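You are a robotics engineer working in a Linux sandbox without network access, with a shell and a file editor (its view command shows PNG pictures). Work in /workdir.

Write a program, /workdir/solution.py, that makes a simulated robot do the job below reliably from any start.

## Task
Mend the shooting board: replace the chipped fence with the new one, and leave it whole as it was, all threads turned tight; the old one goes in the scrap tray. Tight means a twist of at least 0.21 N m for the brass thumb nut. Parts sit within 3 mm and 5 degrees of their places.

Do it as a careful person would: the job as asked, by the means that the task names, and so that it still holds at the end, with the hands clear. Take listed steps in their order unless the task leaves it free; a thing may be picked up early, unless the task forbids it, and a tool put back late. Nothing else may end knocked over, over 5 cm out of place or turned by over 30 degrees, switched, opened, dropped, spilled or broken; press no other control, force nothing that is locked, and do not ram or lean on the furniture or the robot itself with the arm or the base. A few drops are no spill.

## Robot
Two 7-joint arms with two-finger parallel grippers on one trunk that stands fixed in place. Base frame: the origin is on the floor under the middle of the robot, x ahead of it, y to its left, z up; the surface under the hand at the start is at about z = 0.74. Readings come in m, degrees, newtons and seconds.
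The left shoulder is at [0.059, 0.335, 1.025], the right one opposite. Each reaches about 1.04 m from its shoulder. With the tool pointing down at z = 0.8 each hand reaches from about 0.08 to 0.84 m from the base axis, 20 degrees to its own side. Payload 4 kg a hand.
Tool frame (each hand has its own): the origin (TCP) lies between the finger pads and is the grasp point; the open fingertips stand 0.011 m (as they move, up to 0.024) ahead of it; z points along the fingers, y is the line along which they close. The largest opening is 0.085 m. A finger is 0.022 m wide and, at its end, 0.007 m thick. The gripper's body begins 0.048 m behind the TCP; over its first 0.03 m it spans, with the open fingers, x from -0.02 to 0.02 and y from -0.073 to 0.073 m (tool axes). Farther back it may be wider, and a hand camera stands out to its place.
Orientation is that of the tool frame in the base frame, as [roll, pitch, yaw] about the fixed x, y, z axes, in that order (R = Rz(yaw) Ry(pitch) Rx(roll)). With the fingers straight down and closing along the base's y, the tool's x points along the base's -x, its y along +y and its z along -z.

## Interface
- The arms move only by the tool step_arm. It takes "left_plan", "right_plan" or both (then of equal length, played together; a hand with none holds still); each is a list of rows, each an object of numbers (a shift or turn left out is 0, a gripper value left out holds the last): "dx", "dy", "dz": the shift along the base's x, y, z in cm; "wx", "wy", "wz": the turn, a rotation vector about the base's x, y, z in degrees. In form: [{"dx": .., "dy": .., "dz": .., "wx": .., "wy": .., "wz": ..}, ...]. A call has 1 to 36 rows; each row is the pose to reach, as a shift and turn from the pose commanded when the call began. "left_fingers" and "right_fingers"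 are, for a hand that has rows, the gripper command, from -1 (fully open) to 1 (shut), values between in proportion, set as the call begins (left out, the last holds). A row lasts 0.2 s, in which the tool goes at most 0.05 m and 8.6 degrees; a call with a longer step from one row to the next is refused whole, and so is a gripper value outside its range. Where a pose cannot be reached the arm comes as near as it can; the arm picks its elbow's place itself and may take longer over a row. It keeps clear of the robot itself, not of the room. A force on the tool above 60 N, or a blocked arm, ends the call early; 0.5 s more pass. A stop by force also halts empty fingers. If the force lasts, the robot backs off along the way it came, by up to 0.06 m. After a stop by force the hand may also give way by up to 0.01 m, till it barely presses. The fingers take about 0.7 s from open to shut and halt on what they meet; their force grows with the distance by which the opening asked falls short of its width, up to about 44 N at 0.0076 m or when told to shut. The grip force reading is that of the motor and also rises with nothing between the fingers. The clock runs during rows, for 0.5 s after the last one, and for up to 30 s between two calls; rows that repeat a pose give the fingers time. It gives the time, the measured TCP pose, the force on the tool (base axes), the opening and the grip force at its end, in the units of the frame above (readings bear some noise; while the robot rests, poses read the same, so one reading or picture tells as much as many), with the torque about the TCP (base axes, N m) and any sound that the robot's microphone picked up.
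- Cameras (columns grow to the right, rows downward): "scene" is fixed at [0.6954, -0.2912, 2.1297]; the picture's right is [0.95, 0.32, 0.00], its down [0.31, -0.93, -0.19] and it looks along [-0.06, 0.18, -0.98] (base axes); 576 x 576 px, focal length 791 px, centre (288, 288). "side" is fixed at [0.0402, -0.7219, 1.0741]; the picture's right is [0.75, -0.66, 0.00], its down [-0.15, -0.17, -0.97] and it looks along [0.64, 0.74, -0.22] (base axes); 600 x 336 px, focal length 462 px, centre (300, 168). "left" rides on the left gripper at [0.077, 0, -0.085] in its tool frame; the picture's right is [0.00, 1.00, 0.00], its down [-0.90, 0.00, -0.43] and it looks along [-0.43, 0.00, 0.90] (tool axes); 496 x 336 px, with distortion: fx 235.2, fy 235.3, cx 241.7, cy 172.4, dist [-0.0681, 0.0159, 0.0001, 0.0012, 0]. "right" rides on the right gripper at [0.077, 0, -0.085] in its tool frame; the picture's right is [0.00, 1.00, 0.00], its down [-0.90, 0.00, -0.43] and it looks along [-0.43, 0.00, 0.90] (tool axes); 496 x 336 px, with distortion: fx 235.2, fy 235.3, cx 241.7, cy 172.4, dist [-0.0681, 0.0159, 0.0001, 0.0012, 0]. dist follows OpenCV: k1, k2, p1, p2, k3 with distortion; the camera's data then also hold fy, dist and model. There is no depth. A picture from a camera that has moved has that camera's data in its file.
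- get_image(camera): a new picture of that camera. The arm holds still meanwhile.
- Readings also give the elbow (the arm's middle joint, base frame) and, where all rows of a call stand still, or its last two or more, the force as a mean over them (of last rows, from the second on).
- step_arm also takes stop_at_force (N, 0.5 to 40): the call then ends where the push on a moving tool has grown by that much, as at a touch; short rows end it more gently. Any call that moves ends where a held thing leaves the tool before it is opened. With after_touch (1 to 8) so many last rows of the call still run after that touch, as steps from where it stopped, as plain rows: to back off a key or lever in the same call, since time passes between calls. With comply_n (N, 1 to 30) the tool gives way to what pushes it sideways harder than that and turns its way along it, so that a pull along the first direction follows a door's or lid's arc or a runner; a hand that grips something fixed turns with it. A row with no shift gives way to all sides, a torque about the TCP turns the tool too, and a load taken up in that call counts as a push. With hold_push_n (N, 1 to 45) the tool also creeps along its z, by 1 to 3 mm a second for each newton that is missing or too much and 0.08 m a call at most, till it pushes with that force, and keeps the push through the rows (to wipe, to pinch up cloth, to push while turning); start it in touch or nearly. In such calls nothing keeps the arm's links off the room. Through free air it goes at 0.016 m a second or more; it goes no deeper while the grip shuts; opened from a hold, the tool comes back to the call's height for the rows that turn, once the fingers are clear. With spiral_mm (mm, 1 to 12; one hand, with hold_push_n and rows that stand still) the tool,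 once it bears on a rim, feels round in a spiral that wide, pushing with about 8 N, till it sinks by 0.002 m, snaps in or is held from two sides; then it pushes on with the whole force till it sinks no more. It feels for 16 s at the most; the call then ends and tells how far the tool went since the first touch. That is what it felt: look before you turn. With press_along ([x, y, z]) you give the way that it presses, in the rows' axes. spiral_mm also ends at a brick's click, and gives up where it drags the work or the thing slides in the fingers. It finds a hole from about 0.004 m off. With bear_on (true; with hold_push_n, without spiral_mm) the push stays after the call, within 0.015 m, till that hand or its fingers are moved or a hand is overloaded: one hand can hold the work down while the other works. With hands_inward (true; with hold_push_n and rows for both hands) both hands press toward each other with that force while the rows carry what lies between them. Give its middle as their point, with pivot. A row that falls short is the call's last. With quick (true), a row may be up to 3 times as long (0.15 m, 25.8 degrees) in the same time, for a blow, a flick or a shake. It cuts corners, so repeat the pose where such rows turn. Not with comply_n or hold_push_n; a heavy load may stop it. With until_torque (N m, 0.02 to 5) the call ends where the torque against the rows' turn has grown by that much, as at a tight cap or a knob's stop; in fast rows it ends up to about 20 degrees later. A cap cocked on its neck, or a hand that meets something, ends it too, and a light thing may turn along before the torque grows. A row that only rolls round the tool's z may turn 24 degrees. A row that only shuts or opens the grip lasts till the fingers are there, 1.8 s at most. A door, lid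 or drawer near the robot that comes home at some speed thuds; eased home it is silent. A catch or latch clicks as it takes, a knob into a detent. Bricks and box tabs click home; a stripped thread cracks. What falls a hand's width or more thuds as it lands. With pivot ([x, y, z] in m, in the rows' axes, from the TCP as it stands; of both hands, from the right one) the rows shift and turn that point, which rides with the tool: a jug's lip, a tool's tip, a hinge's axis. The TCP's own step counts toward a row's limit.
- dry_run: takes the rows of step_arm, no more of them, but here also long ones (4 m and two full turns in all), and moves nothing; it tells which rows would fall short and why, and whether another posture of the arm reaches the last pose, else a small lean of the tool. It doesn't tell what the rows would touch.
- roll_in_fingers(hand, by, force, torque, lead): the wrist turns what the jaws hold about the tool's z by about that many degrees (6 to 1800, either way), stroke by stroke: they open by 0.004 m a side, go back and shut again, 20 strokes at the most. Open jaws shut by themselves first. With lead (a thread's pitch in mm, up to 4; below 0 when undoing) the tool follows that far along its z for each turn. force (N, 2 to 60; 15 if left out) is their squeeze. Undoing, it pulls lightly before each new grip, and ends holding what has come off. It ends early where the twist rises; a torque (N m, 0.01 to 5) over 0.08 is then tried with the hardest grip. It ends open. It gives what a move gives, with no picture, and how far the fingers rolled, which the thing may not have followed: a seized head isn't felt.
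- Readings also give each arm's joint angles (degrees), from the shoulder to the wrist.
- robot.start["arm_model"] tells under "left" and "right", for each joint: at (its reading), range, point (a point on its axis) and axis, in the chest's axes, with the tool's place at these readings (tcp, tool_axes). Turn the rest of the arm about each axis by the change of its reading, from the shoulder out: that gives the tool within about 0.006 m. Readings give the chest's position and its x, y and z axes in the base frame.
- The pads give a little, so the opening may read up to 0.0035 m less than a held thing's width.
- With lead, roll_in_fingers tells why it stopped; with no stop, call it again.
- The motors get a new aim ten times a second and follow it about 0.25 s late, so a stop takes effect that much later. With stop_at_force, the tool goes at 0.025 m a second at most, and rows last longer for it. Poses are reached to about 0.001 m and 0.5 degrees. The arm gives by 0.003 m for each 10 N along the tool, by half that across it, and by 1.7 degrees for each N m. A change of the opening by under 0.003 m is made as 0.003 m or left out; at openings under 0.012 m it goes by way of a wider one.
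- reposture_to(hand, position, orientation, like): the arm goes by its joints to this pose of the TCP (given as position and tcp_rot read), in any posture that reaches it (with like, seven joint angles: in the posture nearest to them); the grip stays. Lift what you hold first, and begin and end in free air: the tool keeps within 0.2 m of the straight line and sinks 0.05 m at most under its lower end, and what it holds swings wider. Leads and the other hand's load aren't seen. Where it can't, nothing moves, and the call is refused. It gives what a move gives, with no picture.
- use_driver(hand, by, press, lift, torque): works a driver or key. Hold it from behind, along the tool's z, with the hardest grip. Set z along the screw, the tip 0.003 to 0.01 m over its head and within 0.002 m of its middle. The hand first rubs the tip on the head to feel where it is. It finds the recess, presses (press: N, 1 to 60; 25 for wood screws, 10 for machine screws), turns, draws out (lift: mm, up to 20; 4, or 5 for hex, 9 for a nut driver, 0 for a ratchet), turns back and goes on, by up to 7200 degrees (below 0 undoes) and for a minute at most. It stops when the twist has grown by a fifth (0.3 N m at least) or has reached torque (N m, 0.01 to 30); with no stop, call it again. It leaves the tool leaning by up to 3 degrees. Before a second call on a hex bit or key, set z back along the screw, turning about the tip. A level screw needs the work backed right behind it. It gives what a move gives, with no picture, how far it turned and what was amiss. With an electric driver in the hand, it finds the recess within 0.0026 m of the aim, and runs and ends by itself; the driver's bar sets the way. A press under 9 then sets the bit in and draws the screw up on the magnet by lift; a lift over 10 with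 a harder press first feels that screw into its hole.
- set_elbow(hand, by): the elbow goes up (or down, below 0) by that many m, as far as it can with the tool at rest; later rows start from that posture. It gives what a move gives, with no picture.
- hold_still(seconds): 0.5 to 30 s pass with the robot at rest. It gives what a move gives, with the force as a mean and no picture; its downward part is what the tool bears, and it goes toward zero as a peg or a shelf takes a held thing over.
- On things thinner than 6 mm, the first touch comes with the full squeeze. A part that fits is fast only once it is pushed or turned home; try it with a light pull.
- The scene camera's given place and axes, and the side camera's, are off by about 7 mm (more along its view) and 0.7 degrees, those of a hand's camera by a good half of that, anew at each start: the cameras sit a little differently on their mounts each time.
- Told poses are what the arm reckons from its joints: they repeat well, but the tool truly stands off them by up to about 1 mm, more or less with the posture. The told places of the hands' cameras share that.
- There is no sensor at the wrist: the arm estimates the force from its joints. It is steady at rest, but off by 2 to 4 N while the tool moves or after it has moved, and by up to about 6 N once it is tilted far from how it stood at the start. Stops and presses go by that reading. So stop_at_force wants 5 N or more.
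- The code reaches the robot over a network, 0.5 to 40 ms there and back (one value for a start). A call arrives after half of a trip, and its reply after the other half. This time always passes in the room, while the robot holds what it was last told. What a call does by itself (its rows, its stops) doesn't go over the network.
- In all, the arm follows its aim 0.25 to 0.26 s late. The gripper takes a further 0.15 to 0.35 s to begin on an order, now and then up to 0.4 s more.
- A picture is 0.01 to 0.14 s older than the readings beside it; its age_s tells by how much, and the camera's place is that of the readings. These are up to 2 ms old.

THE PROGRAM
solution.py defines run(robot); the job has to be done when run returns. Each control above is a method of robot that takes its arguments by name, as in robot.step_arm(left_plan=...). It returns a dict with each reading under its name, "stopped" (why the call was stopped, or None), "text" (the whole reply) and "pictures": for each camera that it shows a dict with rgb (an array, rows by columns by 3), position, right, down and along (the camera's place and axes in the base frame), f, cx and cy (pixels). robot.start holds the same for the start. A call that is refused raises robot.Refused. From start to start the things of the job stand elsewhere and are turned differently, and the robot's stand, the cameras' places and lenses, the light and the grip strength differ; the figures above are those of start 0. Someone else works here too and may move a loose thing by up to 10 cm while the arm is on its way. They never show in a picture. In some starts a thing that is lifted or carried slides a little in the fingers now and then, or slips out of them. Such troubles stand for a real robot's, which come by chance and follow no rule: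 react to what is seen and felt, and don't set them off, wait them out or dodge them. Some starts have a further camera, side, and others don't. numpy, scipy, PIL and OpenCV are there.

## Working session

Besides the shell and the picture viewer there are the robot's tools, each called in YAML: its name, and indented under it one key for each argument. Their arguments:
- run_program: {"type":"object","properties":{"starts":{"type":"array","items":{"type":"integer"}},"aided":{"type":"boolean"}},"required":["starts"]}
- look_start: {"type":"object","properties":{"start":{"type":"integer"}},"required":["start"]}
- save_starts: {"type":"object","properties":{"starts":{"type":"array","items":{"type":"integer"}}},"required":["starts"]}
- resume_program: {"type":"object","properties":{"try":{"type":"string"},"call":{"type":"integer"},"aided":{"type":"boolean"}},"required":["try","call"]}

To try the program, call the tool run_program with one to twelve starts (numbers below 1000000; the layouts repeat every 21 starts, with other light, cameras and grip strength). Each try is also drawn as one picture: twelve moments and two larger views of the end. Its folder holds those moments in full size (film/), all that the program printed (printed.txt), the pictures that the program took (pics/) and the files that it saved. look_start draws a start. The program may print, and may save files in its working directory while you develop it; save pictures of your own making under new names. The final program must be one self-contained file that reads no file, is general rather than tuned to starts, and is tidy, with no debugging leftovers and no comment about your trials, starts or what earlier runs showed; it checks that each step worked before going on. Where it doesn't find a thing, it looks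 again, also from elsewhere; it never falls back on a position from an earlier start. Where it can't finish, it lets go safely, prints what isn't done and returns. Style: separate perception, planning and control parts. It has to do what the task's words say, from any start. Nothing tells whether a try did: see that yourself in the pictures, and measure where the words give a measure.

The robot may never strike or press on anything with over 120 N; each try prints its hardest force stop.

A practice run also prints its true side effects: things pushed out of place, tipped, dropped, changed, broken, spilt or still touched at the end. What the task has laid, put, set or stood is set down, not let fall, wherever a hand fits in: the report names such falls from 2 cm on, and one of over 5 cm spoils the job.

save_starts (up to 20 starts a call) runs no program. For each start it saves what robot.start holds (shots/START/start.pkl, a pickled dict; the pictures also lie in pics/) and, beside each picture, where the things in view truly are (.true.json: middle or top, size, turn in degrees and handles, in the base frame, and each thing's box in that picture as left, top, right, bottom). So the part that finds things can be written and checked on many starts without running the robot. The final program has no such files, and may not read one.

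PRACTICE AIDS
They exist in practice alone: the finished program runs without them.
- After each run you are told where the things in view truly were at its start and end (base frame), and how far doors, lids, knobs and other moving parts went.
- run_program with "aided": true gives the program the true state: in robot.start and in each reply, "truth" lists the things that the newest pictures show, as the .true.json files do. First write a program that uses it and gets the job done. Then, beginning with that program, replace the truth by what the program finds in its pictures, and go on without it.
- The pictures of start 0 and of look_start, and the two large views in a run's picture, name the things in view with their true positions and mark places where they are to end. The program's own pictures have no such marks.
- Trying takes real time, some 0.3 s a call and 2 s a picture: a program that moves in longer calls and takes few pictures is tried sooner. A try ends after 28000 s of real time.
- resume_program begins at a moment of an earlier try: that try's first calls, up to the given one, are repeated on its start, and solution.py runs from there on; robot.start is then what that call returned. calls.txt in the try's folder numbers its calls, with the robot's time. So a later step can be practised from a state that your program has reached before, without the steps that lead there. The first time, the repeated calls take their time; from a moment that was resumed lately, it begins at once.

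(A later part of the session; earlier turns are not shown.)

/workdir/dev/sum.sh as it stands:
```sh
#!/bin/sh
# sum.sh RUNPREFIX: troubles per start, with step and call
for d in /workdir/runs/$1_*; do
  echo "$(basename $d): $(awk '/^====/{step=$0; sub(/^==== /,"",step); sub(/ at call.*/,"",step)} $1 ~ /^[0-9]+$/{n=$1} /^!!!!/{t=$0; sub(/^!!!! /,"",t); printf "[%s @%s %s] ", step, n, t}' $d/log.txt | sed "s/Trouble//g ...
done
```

run_program:
  starts: [130,131,112,113,114,115,116,117,118,119,120,121]
  aided: true

```text
start 130: the program ran to its end; ended at 1076 s after 602 calls; force stops 0; side effects: none; picture: runs/048_start130/film.png
truly, at the start (base frame, m): new fence middle [0.457, -0.234, 0.752], turned -60.0 degrees; clamping bar middle [0.62, -0.035, 0.803], turned -90.0 degrees; brass thumb nut middle [0.57, -0.035, 0.818], turned -90.0 degrees; brass thumb nut middle [0.67, -0.035, 0.818], turned -90.0 degrees; chipped fence middle [0.62, -0.035, 0.784], turned -90.0 degrees; scrap tray top [0.595, 0.297, 0.746], turned -90.0 degrees; shooting board middle [0.59, 0.035, 0.781], turned -90.0 degrees; scrap tray middle [0.595, 0.297, 0.756], turned -90.0 degrees; shooting board leaflet middle [0.851, 0.105, 0.873], turned -96.0 degrees
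truly, at the end (base frame, m): new fence middle [0.618, -0.036, 0.784], turned -90.0 degrees; clamping bar middle [0.618, -0.036, 0.803], turned -90.0 degrees; brass thumb nut middle [0.569, -0.036, 0.818], turned -157.0 degrees; brass thumb nut middle [0.669, -0.036, 0.818], turned -71.0 degrees; chipped fence middle [0.595, 0.296, 0.758], turned 90.0 degrees; scrap tray top [0.595, 0.297, 0.746], turned -90.0 degrees; scrap tray middle [0.595, 0.297, 0.756], turned -90.0 degrees
Trouble: INJECTED chipped fence.
Trouble: INJECTED chipped fence.
Trouble: INJECTED chipped fence.
Trouble: INJECTED clamping bar.
Trouble: INJECTED thumb nut.
The board is mended.
sim 1075.9 calls 602 real 1413

start 131: the program ran to its end; ended at 961 s after 529 calls; force stops 0; side effects: none; picture: runs/048_start131/film.png
truly, at the start (base frame, m): new fence middle [0.557, -0.276, 0.752], turned 65.0 degrees; clamping bar middle [0.62, -0.035, 0.803], turned -90.0 degrees; brass thumb nut middle [0.57, -0.035, 0.818], turned -90.0 degrees; brass thumb nut middle [0.67, -0.035, 0.818], turned -90.0 degrees; chipped fence middle [0.62, -0.035, 0.784], turned -90.0 degrees; scrap tray top [0.595, 0.297, 0.746], turned -90.0 degrees; shooting board middle [0.59, 0.035, 0.781], turned -90.0 degrees; scrap tray middle [0.595, 0.297, 0.756], turned -90.0 degrees
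truly, at the end (base frame, m): new fence middle [0.62, -0.035, 0.784], turned 91.0 degrees; clamping bar middle [0.62, -0.034, 0.803], turned -90.0 degrees; brass thumb nut middle [0.57, -0.035, 0.818], turned -101.0 degrees; brass thumb nut middle [0.67, -0.035, 0.818], turned -158.0 degrees; chipped fence middle [0.595, 0.296, 0.758], turned -90.0 degrees; scrap tray top [0.595, 0.297, 0.746], turned -90.0 degrees; scrap tray middle [0.595, 0.297, 0.756], turned -90.0 degrees
Trouble: INJECTED thumb nut.
Trouble: INJECTED chipped fence.
Trouble: INJECTED chipped fence.
Trouble: INJECTED chipped fence.
Trouble: INJECTED new fence.
Trouble: INJECTED thumb nut.
The board is mended.
sim 961.0 calls 529 real 1246

start 112: the program ran to its end; ended at 997 s after 555 calls; force stops 0; side effects: none; picture: runs/048_start112/film.png
truly, at the start (base frame, m): new fence middle [0.742, -0.245, 0.752], turned -82.0 degrees; clamping bar middle [0.62, -0.035, 0.803], turned -90.0 degrees; brass thumb nut middle [0.57, -0.035, 0.818], turned -90.0 degrees; brass thumb nut middle [0.67, -0.035, 0.818], turned -90.0 degrees; chipped fence middle [0.62, -0.035, 0.784], turned -90.0 degrees; scrap tray top [0.595, 0.297, 0.746], turned -90.0 degrees; shooting board middle [0.59, 0.035, 0.781], turned -90.0 degrees; scrap tray middle [0.595, 0.297, 0.756], turned -90.0 degrees
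truly, at the end (base frame, m): new fence middle [0.619, -0.035, 0.784], turned -90.0 degrees; clamping bar middle [0.62, -0.035, 0.803], turned -90.0 degrees; brass thumb nut middle [0.57, -0.035, 0.818], turned -67.0 degrees; brass thumb nut middle [0.67, -0.035, 0.818], turned -68.0 degrees; chipped fence middle [0.595, 0.297, 0.758], turned -90.0 degrees; scrap tray top [0.595, 0.297, 0.746], turned -90.0 degrees; scrap tray middle [0.595, 0.297, 0.756], turned -90.0 degrees
Trouble: INJECTED thumb nut.
Trouble: INJECTED clamping bar.
Trouble: INJECTED chipped fence.
Trouble: the chipped fence left the fingers.
Trouble: INJECTED chipped fence.
Trouble: INJECTED chipped fence.
The board is mended.
sim 997.0 calls 555 real 1302

start 113: the program ran to its end; ended at 1241 s after 722 calls; force stops 0; side effects: none; picture: runs/048_start113/film.png
truly, at the start (base frame, m): new fence middle [0.578, -0.348, 0.752], turned 25.0 degrees; clamping bar middle [0.67, -0.135, 0.803], turned -90.0 degrees; brass thumb nut middle [0.62, -0.135, 0.818], turned -90.0 degrees; brass thumb nut middle [0.72, -0.135, 0.818], turned -90.0 degrees; chipped fence middle [0.67, -0.135, 0.784], turned -90.0 degrees; scrap tray top [0.645, 0.197, 0.746], turned -90.0 degrees; scrap tray middle [0.645, 0.197, 0.756], turned -90.0 degrees; shooting board middle [0.64, -0.065, 0.781], turned -90.0 degrees
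truly, at the end (base frame, m): new fence middle [0.669, -0.135, 0.784], turned 90.0 degrees; clamping bar middle [0.671, -0.135, 0.803], turned -90.0 degrees; brass thumb nut middle [0.62, -0.135, 0.818], turned -48.0 degrees; brass thumb nut middle [0.72, -0.135, 0.818], turned -124.0 degrees; chipped fence middle [0.644, 0.197, 0.758], turned -99.0 degrees; scrap tray top [0.645, 0.197, 0.746], turned -90.0 degrees; scrap tray middle [0.645, 0.197, 0.756], turned -90.0 degrees
Trouble: INJECTED thumb nut.
Trouble: INJECTED thumb nut.
Trouble: INJECTED thumb nut.
Trouble: INJECTED chipped fence.
Trouble: INJECTED chipped fence.
Trouble: INJECTED new fence.
Trouble: the fingers did not close on the new fence.
Trouble: INJECTED clamping bar.
Trouble: INJECTED thumb nut.
Trouble: INJECTED thumb nut.
The board is mended.
sim 1241.4 calls 722 real 1627

start 114: the program ran to its end; ended at 1365 s after 734 calls; force stops 0; side effects: none; picture: runs/048_start114/film.png
truly, at the start (base frame, m): new fence middle [0.553, -0.356, 0.752], turned 20.0 degrees; clamping bar middle [0.72, -0.135, 0.803], turned -90.0 degrees; brass thumb nut middle [0.67, -0.135, 0.818], turned -90.0 degrees; brass thumb nut middle [0.77, -0.135, 0.818], turned -90.0 degrees; chipped fence middle [0.72, -0.135, 0.784], turned -90.0 degrees; scrap tray top [0.695, 0.197, 0.746], turned -90.0 degrees; scrap tray middle [0.695, 0.197, 0.756], turned -90.0 degrees; shooting board middle [0.69, -0.065, 0.781], turned -90.0 degrees
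truly, at the end (base frame, m): new fence middle [0.72, -0.136, 0.784], turned 90.0 degrees; clamping bar middle [0.72, -0.136, 0.803], turned -91.0 degrees; brass thumb nut middle [0.67, -0.135, 0.818], turned -111.0 degrees; brass thumb nut middle [0.77, -0.135, 0.818], turned 68.0 degrees; chipped fence middle [0.696, 0.197, 0.758], turned -90.0 degrees; scrap tray top [0.695, 0.197, 0.746], turned -90.0 degrees; scrap tray middle [0.695, 0.197, 0.756], turned -90.0 degrees
Trouble: INJECTED thumb nut.
Trouble: INJECTED chipped fence.
Trouble: INJECTED chipped fence.
Trouble: INJECTED chipped fence.
Trouble: INJECTED clamping bar.
Trouble: INJECTED thumb nut.
Trouble: INJECTED thumb nut.
Trouble: INJECTED thumb nut.
Trouble: INJECTED thumb nut.
The board is mended.
sim 1364.7 calls 734 real 1638

start 115: the program ran to its end; ended at 1241 s after 717 calls; force stops 0; side effects: none; picture: runs/048_start115/film.png
truly, at the start (base frame, m): new fence middle [0.568, -0.2, 0.752], turned 71.0 degrees; clamping bar middle [0.67, 0.015, 0.803], turned -90.0 degrees; brass thumb nut middle [0.62, 0.015, 0.818], turned -90.0 degrees; brass thumb nut middle [0.72, 0.015, 0.818], turned -90.0 degrees; chipped fence middle [0.67, 0.015, 0.784], turned -90.0 degrees; scrap tray top [0.645, 0.347, 0.746], turned -90.0 degrees; scrap tray middle [0.645, 0.347, 0.756], turned -90.0 degrees; shooting board middle [0.64, 0.085, 0.781], turned -90.0 degrees
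truly, at the end (base frame, m): new fence middle [0.67, 0.015, 0.784], turned 90.0 degrees; clamping bar middle [0.67, 0.015, 0.803], turned -90.0 degrees; brass thumb nut middle [0.62, 0.015, 0.818], turned 143.0 degrees; brass thumb nut middle [0.72, 0.015, 0.818], turned -131.0 degrees; chipped fence middle [0.645, 0.347, 0.758], turned 90.0 degrees; scrap tray top [0.645, 0.347, 0.746], turned -90.0 degrees; scrap tray middle [0.645, 0.347, 0.756], turned -90.0 degrees
Trouble: INJECTED thumb nut.
Trouble: INJECTED chipped fence.
Trouble: INJECTED chipped fence.
Trouble: INJECTED chipped fence.
Trouble: the chipped fence left the fingers.
Trouble: INJECTED new fence.
Trouble: the thumb nut left the fingers.
Trouble: INJECTED thumb nut.
Trouble: INJECTED thumb nut.
Trouble: INJECTED thumb nut.
The board is mended.
sim 1241.2 calls 717 real 1561

start 116: the program ran to its end; ended at 1027 s after 566 calls; force stops 0; side effects: none; picture: runs/048_start116/film.png
truly, at the start (base frame, m): new fence middle [0.727, -0.436, 0.752], turned -170.0 degrees; clamping bar middle [0.67, -0.185, 0.803], turned -90.0 degrees; brass thumb nut middle [0.62, -0.185, 0.818], turned -90.0 degrees; brass thumb nut middle [0.72, -0.185, 0.818], turned -90.0 degrees; chipped fence middle [0.67, -0.185, 0.784], turned -90.0 degrees; scrap tray top [0.645, 0.147, 0.746], turned -90.0 degrees; scrap tray middle [0.645, 0.147, 0.756], turned -90.0 degrees; shooting board middle [0.64, -0.115, 0.781], turned -90.0 degrees; shooting board leaflet middle [0.893, -0.061, 0.873], turned -88.0 degrees
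truly, at the end (base frame, m): new fence middle [0.669, -0.185, 0.784], turned -90.0 degrees; clamping bar middle [0.67, -0.185, 0.803], turned -90.0 degrees; brass thumb nut middle [0.62, -0.185, 0.818], turned -68.0 degrees; brass thumb nut middle [0.72, -0.185, 0.818], turned 141.0 degrees; chipped fence middle [0.645, 0.147, 0.758], turned -90.0 degrees; scrap tray top [0.645, 0.147, 0.746], turned -90.0 degrees; scrap tray middle [0.645, 0.147, 0.756], turned -90.0 degrees; shooting board middle [0.64, -0.115, 0.781], turned -90.0 degrees
Trouble: INJECTED thumb nut.
Trouble: INJECTED clamping bar.
Trouble: INJECTED clamping bar.
Trouble: the chipped fence left the fingers.
Trouble: INJECTED chipped fence.
Trouble: INJECTED thumb nut.
Trouble: INJECTED thumb nut.
The board is mended.
sim 1027.1 calls 566 real 1383

start 117: the program ran to its end; ended at 824 s after 445 calls; force stops 0; side effects: none; picture: runs/048_start117/film.png
truly, at the start (base frame, m): new fence middle [0.781, -0.425, 0.752], turned -158.0 degrees; clamping bar middle [0.72, -0.185, 0.803], turned -90.0 degrees; brass thumb nut middle [0.67, -0.185, 0.818], turned -90.0 degrees; brass thumb nut middle [0.77, -0.185, 0.818], turned -90.0 degrees; chipped fence middle [0.72, -0.185, 0.784], turned -90.0 degrees; scrap tray top [0.695, 0.147, 0.746], turned -90.0 degrees; scrap tray middle [0.695, 0.147, 0.756], turned -90.0 degrees; shooting board middle [0.69, -0.115, 0.781], turned -90.0 degrees
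truly, at the end (base frame, m): new fence middle [0.781, -0.425, 0.752], turned -158.0 degrees; clamping bar middle [0.721, -0.251, 0.779], turned -90.0 degrees; brass thumb nut middle [0.678, -0.115, 0.78], turned -39.0 degrees; brass thumb nut middle [0.749, -0.115, 0.78], turned -37.0 degrees; chipped fence middle [0.698, 0.147, 0.758], turned -90.0 degrees; scrap tray top [0.695, 0.147, 0.746], turned -90.0 degrees
Trouble: INJECTED chipped fence.
Trouble: INJECTED chipped fence.
Trouble: INJECTED chipped fence.
Trouble: the chipped fence is nowhere to be seen.
Trouble: the chipped fence is nowhere to be seen.
Trouble: the chipped fence is nowhere to be seen.
Trouble: the chipped fence is nowhere to be seen.
Trouble: the chipped fence is nowhere to be seen.
Trouble: the chipped fence is nowhere to be seen.
Trouble: the chipped fence is nowhere to be seen.
Trouble: the chipped fence is nowhere to be seen.
Trouble: the chipped fence is nowhere to be seen.
Not done: lay the chipped fence in the scrap tray; fit the new fence; fit the clamping bar; screw on and tighten the far nut; screw on and tighten the near nut; check the mended board.
sim 823.7 calls 445 real 1027

start 118: the program ran to its end; ended at 1206 s after 701 calls; force stops 0; side effects: none; picture: runs/048_start118/film.png
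truly, at the start (base frame, m): new fence middle [0.597, -0.207, 0.752], turned 91.0 degrees; clamping bar middle [0.67, -0.035, 0.803], turned -90.0 degrees; brass thumb nut middle [0.62, -0.035, 0.818], turned -90.0 degrees; brass thumb nut middle [0.72, -0.035, 0.818], turned -90.0 degrees; chipped fence middle [0.67, -0.035, 0.784], turned -90.0 degrees; scrap tray top [0.645, 0.297, 0.746], turned -90.0 degrees; scrap tray middle [0.645, 0.297, 0.756], turned -90.0 degrees; shooting board middle [0.64, 0.035, 0.781], turned -90.0 degrees
truly, at the end (base frame, m): new fence middle [0.671, -0.035, 0.784], turned 90.0 degrees; clamping bar middle [0.67, -0.036, 0.803], turned -90.0 degrees; brass thumb nut middle [0.62, -0.035, 0.818], turned -69.0 degrees; brass thumb nut middle [0.72, -0.035, 0.818], turned -8.0 degrees; chipped fence middle [0.645, 0.297, 0.758], turned -90.0 degrees; scrap tray top [0.645, 0.297, 0.746], turned -90.0 degrees; scrap tray middle [0.645, 0.297, 0.756], turned -90.0 degrees
Trouble: INJECTED clamping bar.
Trouble: the chipped fence left the fingers.
Trouble: the chipped fence left the fingers.
Trouble: INJECTED chipped fence.
Trouble: the fingers met something on their way down.
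Trouble: INJECTED thumb nut.
Trouble: the thumb nut left the fingers.
Trouble: INJECTED thumb nut.
Trouble: INJECTED thumb nut.
The board is mended.
sim 1206.4 calls 701 real 1465

start 119: the program ran to its end; ended at 1285 s after 812 calls; force stops 0; side effects: none; picture: runs/048_start119/film.png
truly, at the start (base frame, m): new fence middle [0.567, -0.385, 0.752], turned -170.0 degrees; clamping bar middle [0.72, -0.135, 0.803], turned -90.0 degrees; brass thumb nut middle [0.67, -0.135, 0.818], turned -90.0 degrees; brass thumb nut middle [0.77, -0.135, 0.818], turned -90.0 degrees; chipped fence middle [0.72, -0.135, 0.784], turned -90.0 degrees; scrap tray top [0.695, 0.197, 0.746], turned -90.0 degrees; scrap tray middle [0.695, 0.197, 0.756], turned -90.0 degrees; shooting board middle [0.69, -0.065, 0.781], turned -90.0 degrees
truly, at the end (base frame, m): new fence middle [0.726, -0.157, 0.784], turned -89.0 degrees; clamping bar middle [0.727, -0.2, 0.779], turned -88.0 degrees; brass thumb nut middle [0.681, -0.078, 0.78], turned -36.0 degrees; brass thumb nut middle [0.752, -0.062, 0.78], turned -40.0 degrees; chipped fence middle [0.695, 0.197, 0.758], turned -90.0 degrees; scrap tray top [0.695, 0.197, 0.746], turned -90.0 degrees; scrap tray middle [0.695, 0.197, 0.756], turned -90.0 degrees
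Trouble: INJECTED thumb nut.
Trouble: INJECTED new fence.
Trouble: the new fence is held by its corners.
Trouble: the right hand did not get to where it was sent.
Trouble: the new fence cannot be taken.
Trouble: the new fence cannot be taken.
Trouble: the new fence cannot be taken.
Trouble: the new fence cannot be taken.
Trouble: the new fence cannot be taken.
Trouble: the new fence cannot be taken.
Trouble: the new fence cannot be taken.
Not done: fit the new fence; fit the clamping bar; screw on and tighten the far nut; screw on and tighten the near nut; check the mended board.
sim 1285.1 calls 812 real 1543

start 120: the program ran to its end; ended at 1183 s after 681 calls; force stops 0; side effects: none; picture: runs/048_start120/film.png
truly, at the start (base frame, m): new fence middle [0.575, -0.281, 0.752], turned -33.0 degrees; clamping bar middle [0.62, -0.035, 0.803], turned -90.0 degrees; brass thumb nut middle [0.57, -0.035, 0.818], turned -90.0 degrees; brass thumb nut middle [0.67, -0.035, 0.818], turned -90.0 degrees; chipped fence middle [0.62, -0.035, 0.784], turned -90.0 degrees; scrap tray top [0.595, 0.297, 0.746], turned -90.0 degrees; scrap tray middle [0.595, 0.297, 0.756], turned -90.0 degrees; shooting board middle [0.59, 0.035, 0.781], turned -90.0 degrees
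truly, at the end (base frame, m): new fence middle [0.62, -0.035, 0.784], turned 90.0 degrees; clamping bar middle [0.62, -0.035, 0.803], turned -91.0 degrees; brass thumb nut middle [0.57, -0.035, 0.818], turned -112.0 degrees; brass thumb nut middle [0.67, -0.035, 0.818], turned -125.0 degrees; chipped fence middle [0.594, 0.297, 0.758], turned -90.0 degrees; scrap tray top [0.595, 0.297, 0.746], turned -90.0 degrees; scrap tray middle [0.595, 0.297, 0.756], turned -90.0 degrees
Trouble: INJECTED thumb nut.
Trouble: INJECTED thumb nut.
Trouble: INJECTED thumb nut.
Trouble: INJECTED chipped fence.
Trouble: the chipped fence left the fingers.
Trouble: INJECTED chipped fence.
Trouble: INJECTED chipped fence.
Trouble: the chipped fence left the fingers.
Trouble: INJECTED new fence.
Trouble: INJECTED clamping bar.
Trouble: INJECTED clamping bar.
Trouble: INJECTED clamping bar.
Trouble: INJECTED thumb nut.
Trouble: INJECTED thumb nut.
Trouble: INJECTED thumb nut.
The board is mended.
sim 1183.2 calls 681 real 1491

start 121: the program ran to its end; ended at 1109 s after 633 calls; force stops 0; side effects: none; picture: runs/048_start121/film.png
truly, at the start (base frame, m): new fence middle [0.723, -0.474, 0.752], turned 140.0 degrees; clamping bar middle [0.72, -0.185, 0.803], turned -90.0 degrees; brass thumb nut middle [0.67, -0.185, 0.818], turned -90.0 degrees; brass thumb nut middle [0.77, -0.185, 0.818], turned -90.0 degrees; chipped fence middle [0.72, -0.185, 0.784], turned -90.0 degrees; scrap tray top [0.695, 0.147, 0.746], turned -90.0 degrees; scrap tray middle [0.695, 0.147, 0.756], turned -90.0 degrees; shooting board middle [0.69, -0.115, 0.781], turned -90.0 degrees
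truly, at the end (base frame, m): new fence middle [0.72, -0.185, 0.784], turned 90.0 degrees; clamping bar middle [0.72, -0.186, 0.803], turned -91.0 degrees; brass thumb nut middle [0.67, -0.185, 0.818], turned -127.0 degrees; brass thumb nut middle [0.77, -0.185, 0.818], turned -70.0 degrees; chipped fence middle [0.696, 0.147, 0.758], turned -90.0 degrees; scrap tray top [0.695, 0.147, 0.746], turned -90.0 degrees
Trouble: INJECTED thumb nut.
Trouble: INJECTED thumb nut.
Trouble: INJECTED clamping bar.
Trouble: INJECTED chipped fence.
Trouble: INJECTED chipped fence.
Trouble: INJECTED new fence.
Trouble: INJECTED clamping bar.
Trouble: INJECTED clamping bar.
The board is mended.
sim 1109.2 calls 633 real 1337
```

```bash
cd /workdir && dev/sum.sh 048 | cut -c1-900 | grep -E "117|119"; grep -n "injected" runs/048_start117/log.txt; awk '/#### injected/{c++} c>=3' runs/048_start117/log.txt | cut -c1-230 | head -90
```

```text
048_start117: [take off chipped fence @196 ('INJECTED chipped fence')] [take off chipped fence @214 ('INJECTED chipped fence')] [lay chipped fence in scrap tray @249 ('INJECTED chipped fence')] [lay chipped fence in scrap tray @269 ('chipped fence is nowhere to be seen')] [lay chipped fence in scrap tray @287 ('chipped fence is nowhere to be seen')] [lay chipped fence in scrap tray @309 ('chipped fence is nowhere to be seen')] [lay chipped fence in scrap tray @331 ('chipped fence is nowhere to be seen')] [lay chipped fence in scrap tray @351 ('chipped fence is nowhere to be seen')] [lay chipped fence in scrap tray @373 ('chipped fence is nowhere to be seen')] [lay chipped fence in scrap tray @399 ('chipped fence is nowhere to be seen')] [lay chipped fence in scrap tray @421 ('chipped fence is nowhere to be seen')] [lay chipped fence in scrap tray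 @441 ('chipped fence is nowhere to be see
048_start119: [take off near nut @69 ('INJECTED thumb nut')] [fit new fence @245 ('INJECTED new fence')] [fit new fence @258 ('new fence is held by its corners')] [fit new fence @283 FellShort('right hand did not get to where it was sent')] [fit new fence @360 ('new fence cannot be taken')] [fit new fence @435 ('new fence cannot be taken')] [fit new fence @510 ('new fence cannot be taken')] [fit new fence @585 ('new fence cannot be taken')] [fit new fence @660 ('new fence cannot be taken')] [fit new fence @735 ('new fence cannot be taken')] [fit new fence @810 ('new fence cannot be taken')] 
225:#### injected drop of chipped fence ['travel', 'carry_over', 'put']
256:#### injected drop of chipped fence ['travel', 'carry_over', 'put']
318:#### injected drop of chipped fence ['travel', 'carry_over', 'scrap']
#### injected drop of chipped fence ['travel', 'carry_over', 'scrap']
 249 493s l _inject<travel<carry_over n2 p[695.9,146.8,806.2] h-0 e[0.1,-0.0,-0.6,-0.0,-0.0,-0.1] F[-0.8,-1.9,-1.0] Tz0.05 o58.7/0 q[14,69,-1,31,0,86,-15]  
!!!! Trouble('INJECTED chipped fence')
 250 496s l _inject<travel<park n16 p[383.6,335.1,1035.4] h-0 e[-0.5,0.0,-0.1,-0.0,-0.2,-0.1] F[1.0,-0.6,-0.6] Tz0.04 o85.3/0 q[-1,14,-1,93,0,86,0]  
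 251 497s r _inject<travel<park n2 p[384.4,-334.1,1035.7] h-0 e[0.3,0.0,0.2,-0.2,0.0,-0.1] F[0.4,-0.2,-0.3] Tz0.08 o85.3/0 q[5,14,8,93,-1,87,2]  
==== lay the chipped fence in the scrap tray at call 251 t=497 real=572
 252 498s r _inject<travel<park n2 p[384.6,-333.8,1034.8] h0 e[0.5,0.3,-0.7,0.2,-0.1,0.1] F[1.1,-0.2,-0.7] Tz0.15 o85.3/0 q[5,14,8,93,-1,86,3]  
 253 501s l _inject<travel<find n11 p[694.0,147.3,891.8] h-0 e[0.1,0.5,-0.2,0.1,0.3,0.1] F[-0.1,-0.8,-0.7] Tz0.19 o85.3/0 q[15,56,-1,43,1,80,-16]  
 254 PIC left new[781,-425,752]/-158/0 bar[721,-251,779]/-90/0 nut[678,-115,780]/-39/0 nut[749,-115,780]/-37/0 chi[698,147,758]/-90/0 tray[695,147,756]/-90/0 board[690,-115,781]/-90/0
       fit see_lying scrap tray s0.93 c0.87/0.00 m[694.0,147.3,742.5] y-0.2 t1 d[0.1,0.4,-13.5,-0.6,-0.1,-0.0]
 255 502s l _inject<travel<_overviews n4 p[694.0,146.5,967.8] h-17 e[0.0,-0.3,0.3,-0.0,-0.1,-0.1] F[1.2,-0.4,0.8] Tz0.21 o85.3/0 q[15,55,-4,32,3,92,0]  
 256 PIC left new[781,-425,752]/-158/0 bar[721,-251,779]/-90/0 nut[678,-115,780]/-39/0 nut[749,-115,780]/-37/0 chi[698,147,758]/-90/0 tray[695,147,756]/-90/0 board[690,-115,781]/-90/0
       fit is_seen_at chipped fence s0.00 c0.00/0.00 m[720.7,-193.9,784.0] y-0.7 t0 d[0.0,0.0,0.0,0.0,0.0,0.0]
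       fit settled chipped fence s0.57 c0.97/0.00 m[699.1,144.9,749.4] y-0.4 t0 d[-0.9,0.6,-8.6,-0.1,-0.4,-0.2]
       discover chipped fence s0.57 c0.97/0.00 m[701.0,144.5,758.0] y-0.4 t0 0.9s
 257 505s l _inject<travel<_overviews n7 p[513.0,120.0,1084.3] h0 e[-0.2,0.0,-0.2,-0.1,-0.1,0.1] F[1.6,-0.7,-1.3] Tz0.03 o85.3/0 q[33,10,0,92,16,56,-39]  
 258 PIC left new[781,-425,752]/-158/0 bar[721,-251,779]/-90/0 nut[678,-115,780]/-39/0 nut[749,-115,780]/-37/0 chi[698,147,758]/-90/0 tray[695,147,756]/-90/0 board[690,-115,781]/-90/0
       fit is_seen_at chipped fence s0.10 c0.02/0.00 m[721.1,-195.8,786.2] y-1.0 t0 d[0.6,-1.8,2.2,-0.0,-0.4,-0.3]
       fit settled chipped fence s0.73 c0.97/0.00 m[697.8,139.1,754.4] y-1.1 t0 d[-0.6,0.5,-3.6,-0.1,0.3,-0.1]
       discover chipped fence s0.73 c0.97/0.00 m[696.5,139.0,758.0] y-1.1 t0 1.7s
 259 509s l _inject<travel<find n11 p[696.1,139.2,829.2] h-1 e[-0.4,0.2,0.2,0.2,-0.1,-0.1] F[0.6,-3.0,0.3] Tz0.23 o64.4/0 q[15,60,-2,47,2,72,-16]  
 260 PIC left new[781,-425,752]/-158/0 bar[721,-251,779]/-90/0 nut[678,-115,780]/-39/0 nut[749,-115,780]/-37/0 chi[698,147,758]/-90/0 tray[695,147,756]/-90/0 board[690,-115,781]/-90/0
       fit is_seen_at chipped fence s0.00 c0.00/0.00 m[720.7,-193.9,784.0] y-0.7 t0 d[0.0,0.0,0.0,0.0,0.0,0.0]
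       fit see_lying chipped fence s0.49 c0.40/0.39 m[694.8,136.2,763.0] y-0.1 t0 d[-1.7,-2.8,5.0,-0.1,-0.0,1.1]
       fit settled chipped fence s0.40 c0.39/0.39 m[691.5,135.6,760.0] y-0.2 t0 d[-0.7,-0.4,2.0,-0.1,0.2,-0.1]
       fit settled chipped fence s0.31 c0.72/0.00 m[702.7,147.3,757.2] y-0.1 t0 d[-0.4,-1.4,-0.8,0.0,0.1,0.1]
       discover chipped fence s0.31 c0.72/0.00 m[703.1,147.2,758.0] y-0.1 t0 0.9s
 261 512s l _inject<travel<_overviews n5 p[696.6,138.8,967.9] h-17 e[0.1,-0.2,0.4,-0.2,0.2,0.2] F[1.4,-0.9,-0.2] Tz0.1 o85.3/0 q[15,56,-5,29,4,94,0]  
 262 PIC left new[781,-425,752]/-158/0 bar[721,-251,779]/-90/0 nut[678,-115,780]/-39/0 nut[749,-115,780]/-37/0 chi[698,147,758]/-90/0 tray[695,147,756]/-90/0 board[690,-115,781]/-90/0
       fit is_seen_at chipped fence s0.00 c0.00/0.00 m[720.7,-193.9,784.0] y-0.7 t0 d[0.0,0.0,0.0,0.0,0.0,0.0]
       fit settled chipped fence s0.51 c0.97/0.00 m[699.2,144.6,748.8] y-0.4 t0 d[-1.3,1.0,-9.2,-0.1,-0.4,-0.2]
       discover chipped fence s0.51 c0.97/0.00 m[701.3,144.0,758.0] y-0.4 t0 0.9s
 263 515s l _inject<travel<_overviews n7 p[513.6,120.2,1084.3] h0 e[0.4,0.2,-0.2,0.1,-0.2,0.1] F[0.0,-0.8,-1.4] Tz0.26 o85.3/0 q[32,10,0,92,16,56,-39]  
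 264 PIC left new[781,-425,752]/-158/0 bar[721,-251,779]/-90/0 nut[678,-115,780]/-39/0 nut[749,-115,780]/-37/0 chi[698,147,758]/-90/0 tray[695,147,756]/-90/0 board[690,-115,781]/-90/0
       fit is_seen_at chipped fence s0.15 c0.02/0.02 m[720.9,-195.4,785.4] y-0.7 t0 d[0.3,-1.5,1.4,0.0,-0.2,0.0]
       fit settled chipped fence s0.76 c0.97/0.00 m[697.4,139.3,754.4] y-1.0 t0 d[-0.8,0.5,-3.6,-0.0,0.3,-0.2]
       discover chipped fence s0.76 c0.97/0.00 m[696.2,139.2,758.0] y-1.0 t0 0.9s
 265 518s l _inject<travel<_overviews n6 p[512.9,-50.2,1084.1] h0 e[-0.3,-0.2,-0.4,0.1,-0.1,0.0] F[-0.2,-0.2,-1.3] Tz0.01 o85.3/0 q[47,26,-3,70,22,68,-56]  
 266 PIC left new[781,-425,752]/-158/0 bar[721,-251,779]/-90/0 nut[678,-115,780]/-39/0 nut[749,-115,780]/-37/0 chi[698,147,758]/-90/0 board[690,-115,781]/-90/0 tray[695,147,756]/-90/0
       fit is_seen_at chipped fence s0.33 c0.01/0.01 m[721.2,-199.1,785.9] y-0.8 t0 d[0.5,-5.1,1.9,0.1,0.3,-0.1]
       fit settled chipped fence s0.62 c0.91/0.00 m[698.2,132.0,755.4] y-0.8 t0 d[-1.8,0.8,-2.6,-0.2,0.3,0.0]
       discover chipped fence s0.62 c0.91/0.00 m[697.2,131.0,758.0] y-0.8 t0 0.8s
 267 521s l _inject<travel<_overviews n8 p[323.4,150.3,1084.5] h-0 e[0.2,0.3,-0.0,0.0,0.1,-0.2] F[1.7,0.1,-2.6] Tz-0.03 o85.3/0 q[46,-11,-5,114,20,62,-58]  
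 268 PIC left new[781,-425,752]/-158/0 bar[721,-251,779]/-90/0 nut[678,-115,780]/-39/0 nut[749,-115,780]/-37/0 chi[698,147,758]/-90/0
       fit is_seen_at chipped fence s0.35 c0.00/0.00 m[719.7,-198.7,783.6] y0.0 t1 d[-0.9,-4.8,-0.4,0.0,-0.6,0.7]
       fit settled chipped fence s0.24 c1.00/0.97 m[464.6,470.9,758.3] y-1.7 t90 d[-1.6,0.2,-0.6,0.1,0.1,-0.2]
       discover chipped fence s0.46 c1.00/0.34 m[465.5,468.7,761.7] y-1.5 t48 3.9s
 269 PIC scene new[781,-425,752]/-158/0 bar[721,-251,779]/-90/0 nut[678,-115,780]/-39/0 nut[749,-115,780]/-37/0 chi[698,147,758]/-90/0
       fit is_seen_at chipped fence s0.03 c0.05/0.01 m[720.7,-196.2,784.2] y-0.8 t0 d[0.0,-2.3,0.2,0.0,0.0,-0.1]
       fit settled chipped fence s0.93 c1.00/0.00 m[691.3,153.7,757.7] y-0.9 t0 d[-0.0,-0.1,-0.3,0.0,0.1,0.0]
       discover chipped fence s0.93 c1.00/0.00 m[691.3,153.6,758.0] y-0.9 t0 0.6s
!!!! Trouble('the chipped fence is nowhere to be seen')
 270 528s l _inject<travel<park n7 p[384.0,335.4,1035.2] h-0 e[-0.1,0.3,-0.3,-0.2,0.0,-0.1] F[-0.1,-0.6,1.1] Tz0.09 o85.3/0 q[24,15,33,94,-6,87,10]  
 271 529s r _inject<travel<park n2 p[384.4,-333.9,1035.7] h0 e[0.3,0.2,0.2,0.1,0.0,0.2] F[1.0,-0.7,1.2] Tz0.02 o85.3/0 q[5,14,8,93,-1,86,3]  
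==== lay the chipped fence in the scrap tray at call 271 t=529 real=618
 272 530s r _inject<travel<park n2 p[384.3,-333.9,1035.7] h0 e[0.2,0.2,0.2,0.2,-0.1,0.1] F[0.9,-0.7,1.2] Tz0.02 o85.3/0 q[5,14,8,93,-1,86,3]  
 273 532s l _inject<travel<find n11 p[693.7,147.3,891.2] h-0 e[-0.3,0.1,-0.8,0.1,0.1,-0.0] F[0.9,-1.5,-0.1] Tz0.08 o85.3/0 q[24,57,26,44,-21,81,-6]  
 274 PIC left new[781,-425,752]/-158/0 bar[721,-251,779]/-90/0 nut[678,-115,780]/-39/0 nut[749,-115,780]/-37/0 chi[698,147,758]/-90/0 tray[695,147,756]/-90/0 board[690,-115,781]/-90/0
       fit see_lying scrap tray s0.93 c0.86/0.00 m[693.5,147.1,742.0] y-0.2 t1 d[-0.5,-0.3,-14.0,-0.8,-0.2,0.0]
 275 534s l _inject<travel<_overviews n4 p[696.5,138.7,968.0] h-17 e[-0.0,-0.3,0.5,-0.3,0.1,0.1] F[-0.7,-2.4,-0.5] Tz0.04 o85.3/0 q[21,56,22,30,-19,94,6]  
 276 PIC left new[781,-425,752]/-158/0 bar[721,-251,779]/-90/0 nut[678,-115,780]/-39/0 nut[749,-115,780]/-37/0 chi[698,147,758]/-90/0 tray[695,147,756]/-90/0 board[690,-115,781]/-90/0
       fit is_seen_at chipped fence s0.00 c0.00/0.00 m[720.7,-193.9,784.0] y-0.7 t0 d[0.0,0.0,0.0,0.0,0.0,0.0]
       fit settled chipped fence s0.91 c0.99/0.00 m[697.7,144.9,746.9] y-0.3 t1 d[-2.6,1.1,-11.1,-0.1,-0.5,-0.1]
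       discover chipped fence s0.91 c0.99/0.00 m[700.4,144.1,758.0] y-0.3 t0 0.9s
 277 536s l _inject<travel<find n5 p[700.9,144.2,829.6] h-0 e[0.5,0.1,0.6,0.0,-0.0,0.2] F[0.1,0.1,-0.8] Tz0.23 o64.4/0 q[24,61,26,47,-23,75,-5]  
 278 PIC left new[781,-425,752]/-158/0 bar[721,-251,779]/-90/0 nut[678,-115,780]/-39/0 nut[749,-115,780]/-37/0 chi[698,147,758]/-90/0 tray[695,147,756]/-90/0 board[690,-115,781]/-90/0
       fit is_seen_at chipped fence s0.00 c0.00/0.00 m[720.7,-193.9,784.0] y-0.7 t0 d[0.0,0.0,0.0,0.0,0.0,0.0]
       fit see_lying chipped fence s0.33 c0.75/0.00 m[700.6,147.5,761.7] y-0.2 t0 d[0.2,3.4,3.7,-0.0,0.1,0.1]
       fit settled chipped fence s0.43 c0.79/0.00 m[698.9,147.9,758.2] y-0.2 t0 d[0.2,0.5,0.2,-0.0,-0.1,0.0]
       fit settled chipped fence s0.33 c0.81/0.00 m[700.3,148.5,757.0] y0.7 t0 d[-0.9,-1.0,-1.0,-0.0,0.0,0.3]
       discover chipped fence s0.33 c0.81/0.00 m[700.8,148.6,758.0] y0.7 t0 3.7s
 279 542s l _inject<travel<_overviews n5 p[700.2,144.0,967.6] h-16 e[-0.2,-0.1,0.1,0.2,0.0,0.2] F[1.0,-0.2,-0.6] Tz0.08 o85.3/0 q[21,57,23,28,-19,95,6]  
 280 PIC left new[781,-425,752]/-158/0 bar[721,-251,779]/-90/0 nut[678,-115,780]/-39/0 nut[749,-115,780]/-37/0 chi[698,147,758]/-90/0 tray[695,147,756]/-90/0 board[690,-115,781]/-90/0
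       fit is_seen_at chipped fence s0.00 c0.00/0.00 m[720.7,-193.9,784.0] y-0.7 t0 d[0.0,0.0,0.0,0.0,0.0,0.0]
       fit settled chipped fence s0.57 c0.97/0.00 m[698.9,144.8,748.6] y-0.4 t0 d[-1.4,0.6,-9.4,-0.1,-0.4,-0.2]
       discover chipped fence s0.57 c0.97/0.00 m[701.3,144.3,758.0] y-0.4 t0 1.2s
 281 545s l _inject<travel<_overviews n7 p[513.3,120.5,1084.4] h-0 e[0.1,0.5,-0.1,-0.1,0.0,-0.1] F[1.5,-1.3,-0.8] Tz0.18 o85.3/0 q[65,11,40,93,4,54,-28]  
 282 PIC left new[781,-425,752]/-158/0 bar[721,-251,779]/-90/0 nut[678,-115,780]/-39/0 nut[749,-115,780]/-37/0 chi[698,147,758]/-90/0 tray[695,147,756]/-90/0 board[690,-115,781]/-90/0
       fit is_seen_at chipped fence s0.25 c0.03/0.02 m[721.1,-192.9,784.9] y0.1 t0 d[0.4,1.1,0.9,-0.1,0.4,0.8]
       fit settled chipped fence s0.76 c0.97/0.00 m[697.5,139.8,753.8] y-1.0 t0 d[-0.5,0.5,-4.2,-0.1,0.3,-0.1]
       discover chipped fence s0.76 c0.97/0.00 m[696.0,139.7,758.0] y-1.0 t0 1.0s
 283 547s l _inject<travel<_overviews n6 p[513.5,-50.8,1084.3] h-0 e[0.3,-0.8,-0.2,0.1,0.1,-0.1] F[1.7,0.2,-1.4] Tz0.18 o85.3/0 q[69,28,34,71,0,65,-40]  
 284 PIC left new[781,-425,752]/-158/0 bar[721,-251,779]/-90/0 nut[678,-115,780]/-39/0 nut[749,-115,780]/-37/0 chi[698,147,758]/-90/0 board[690,-115,781]/-90/0 tray[695,147,756]/-90/0
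       fit is_seen_at chipped fence s0.19 c0.01/0.03 m[720.7,-194.5,784.2] y-0.5 t0 d[-0.0,-0.6,0.2,0.0,0.0,0.2]
       fit settled chipped fence s0.70 c0.92/0.00 m[697.7,132.2,755.6] y0.2 t0 d[-2.1,1.2,-2.4,-0.3,0.2,0.1]
       discover chipped fence s0.70 c0.92/0.00 m[696.9,131.2,758.0] y0.2 t0 1.3s
 285 550s l _inject<travel<_overviews n8 p[323.3,149.8,1085.0] h-0 e[0.1,-0.2,0.5,-0.1,-0.1,-0.2] F[1.3,-1.3,-0.7] Tz0.09 o85.3/0 q[92,-14,29,115,31,68,-72]  
 286 PIC left new[781,-425,752]/-158/0 bar[721,-251,779]/-90/0 nut[678,-115,780]/-39/0 nut[749,-115,780]/-37/0 chi[698,147,758]/-90/0
       fit is_seen_at chipped fence s0.00 c0.00/0.00 m[720.7,-195.6,784.7] y-0.5 t0 d[-0.0,-1.7,0.7,0.0,0.2,0.2]
       fit settled chipped fence s0.29 c0.88/0.25 m[215.1,-230.2,752.2] y70.6 t0 d[1.5,-0.5,0.2,-0.0,0.1,0.0]
```

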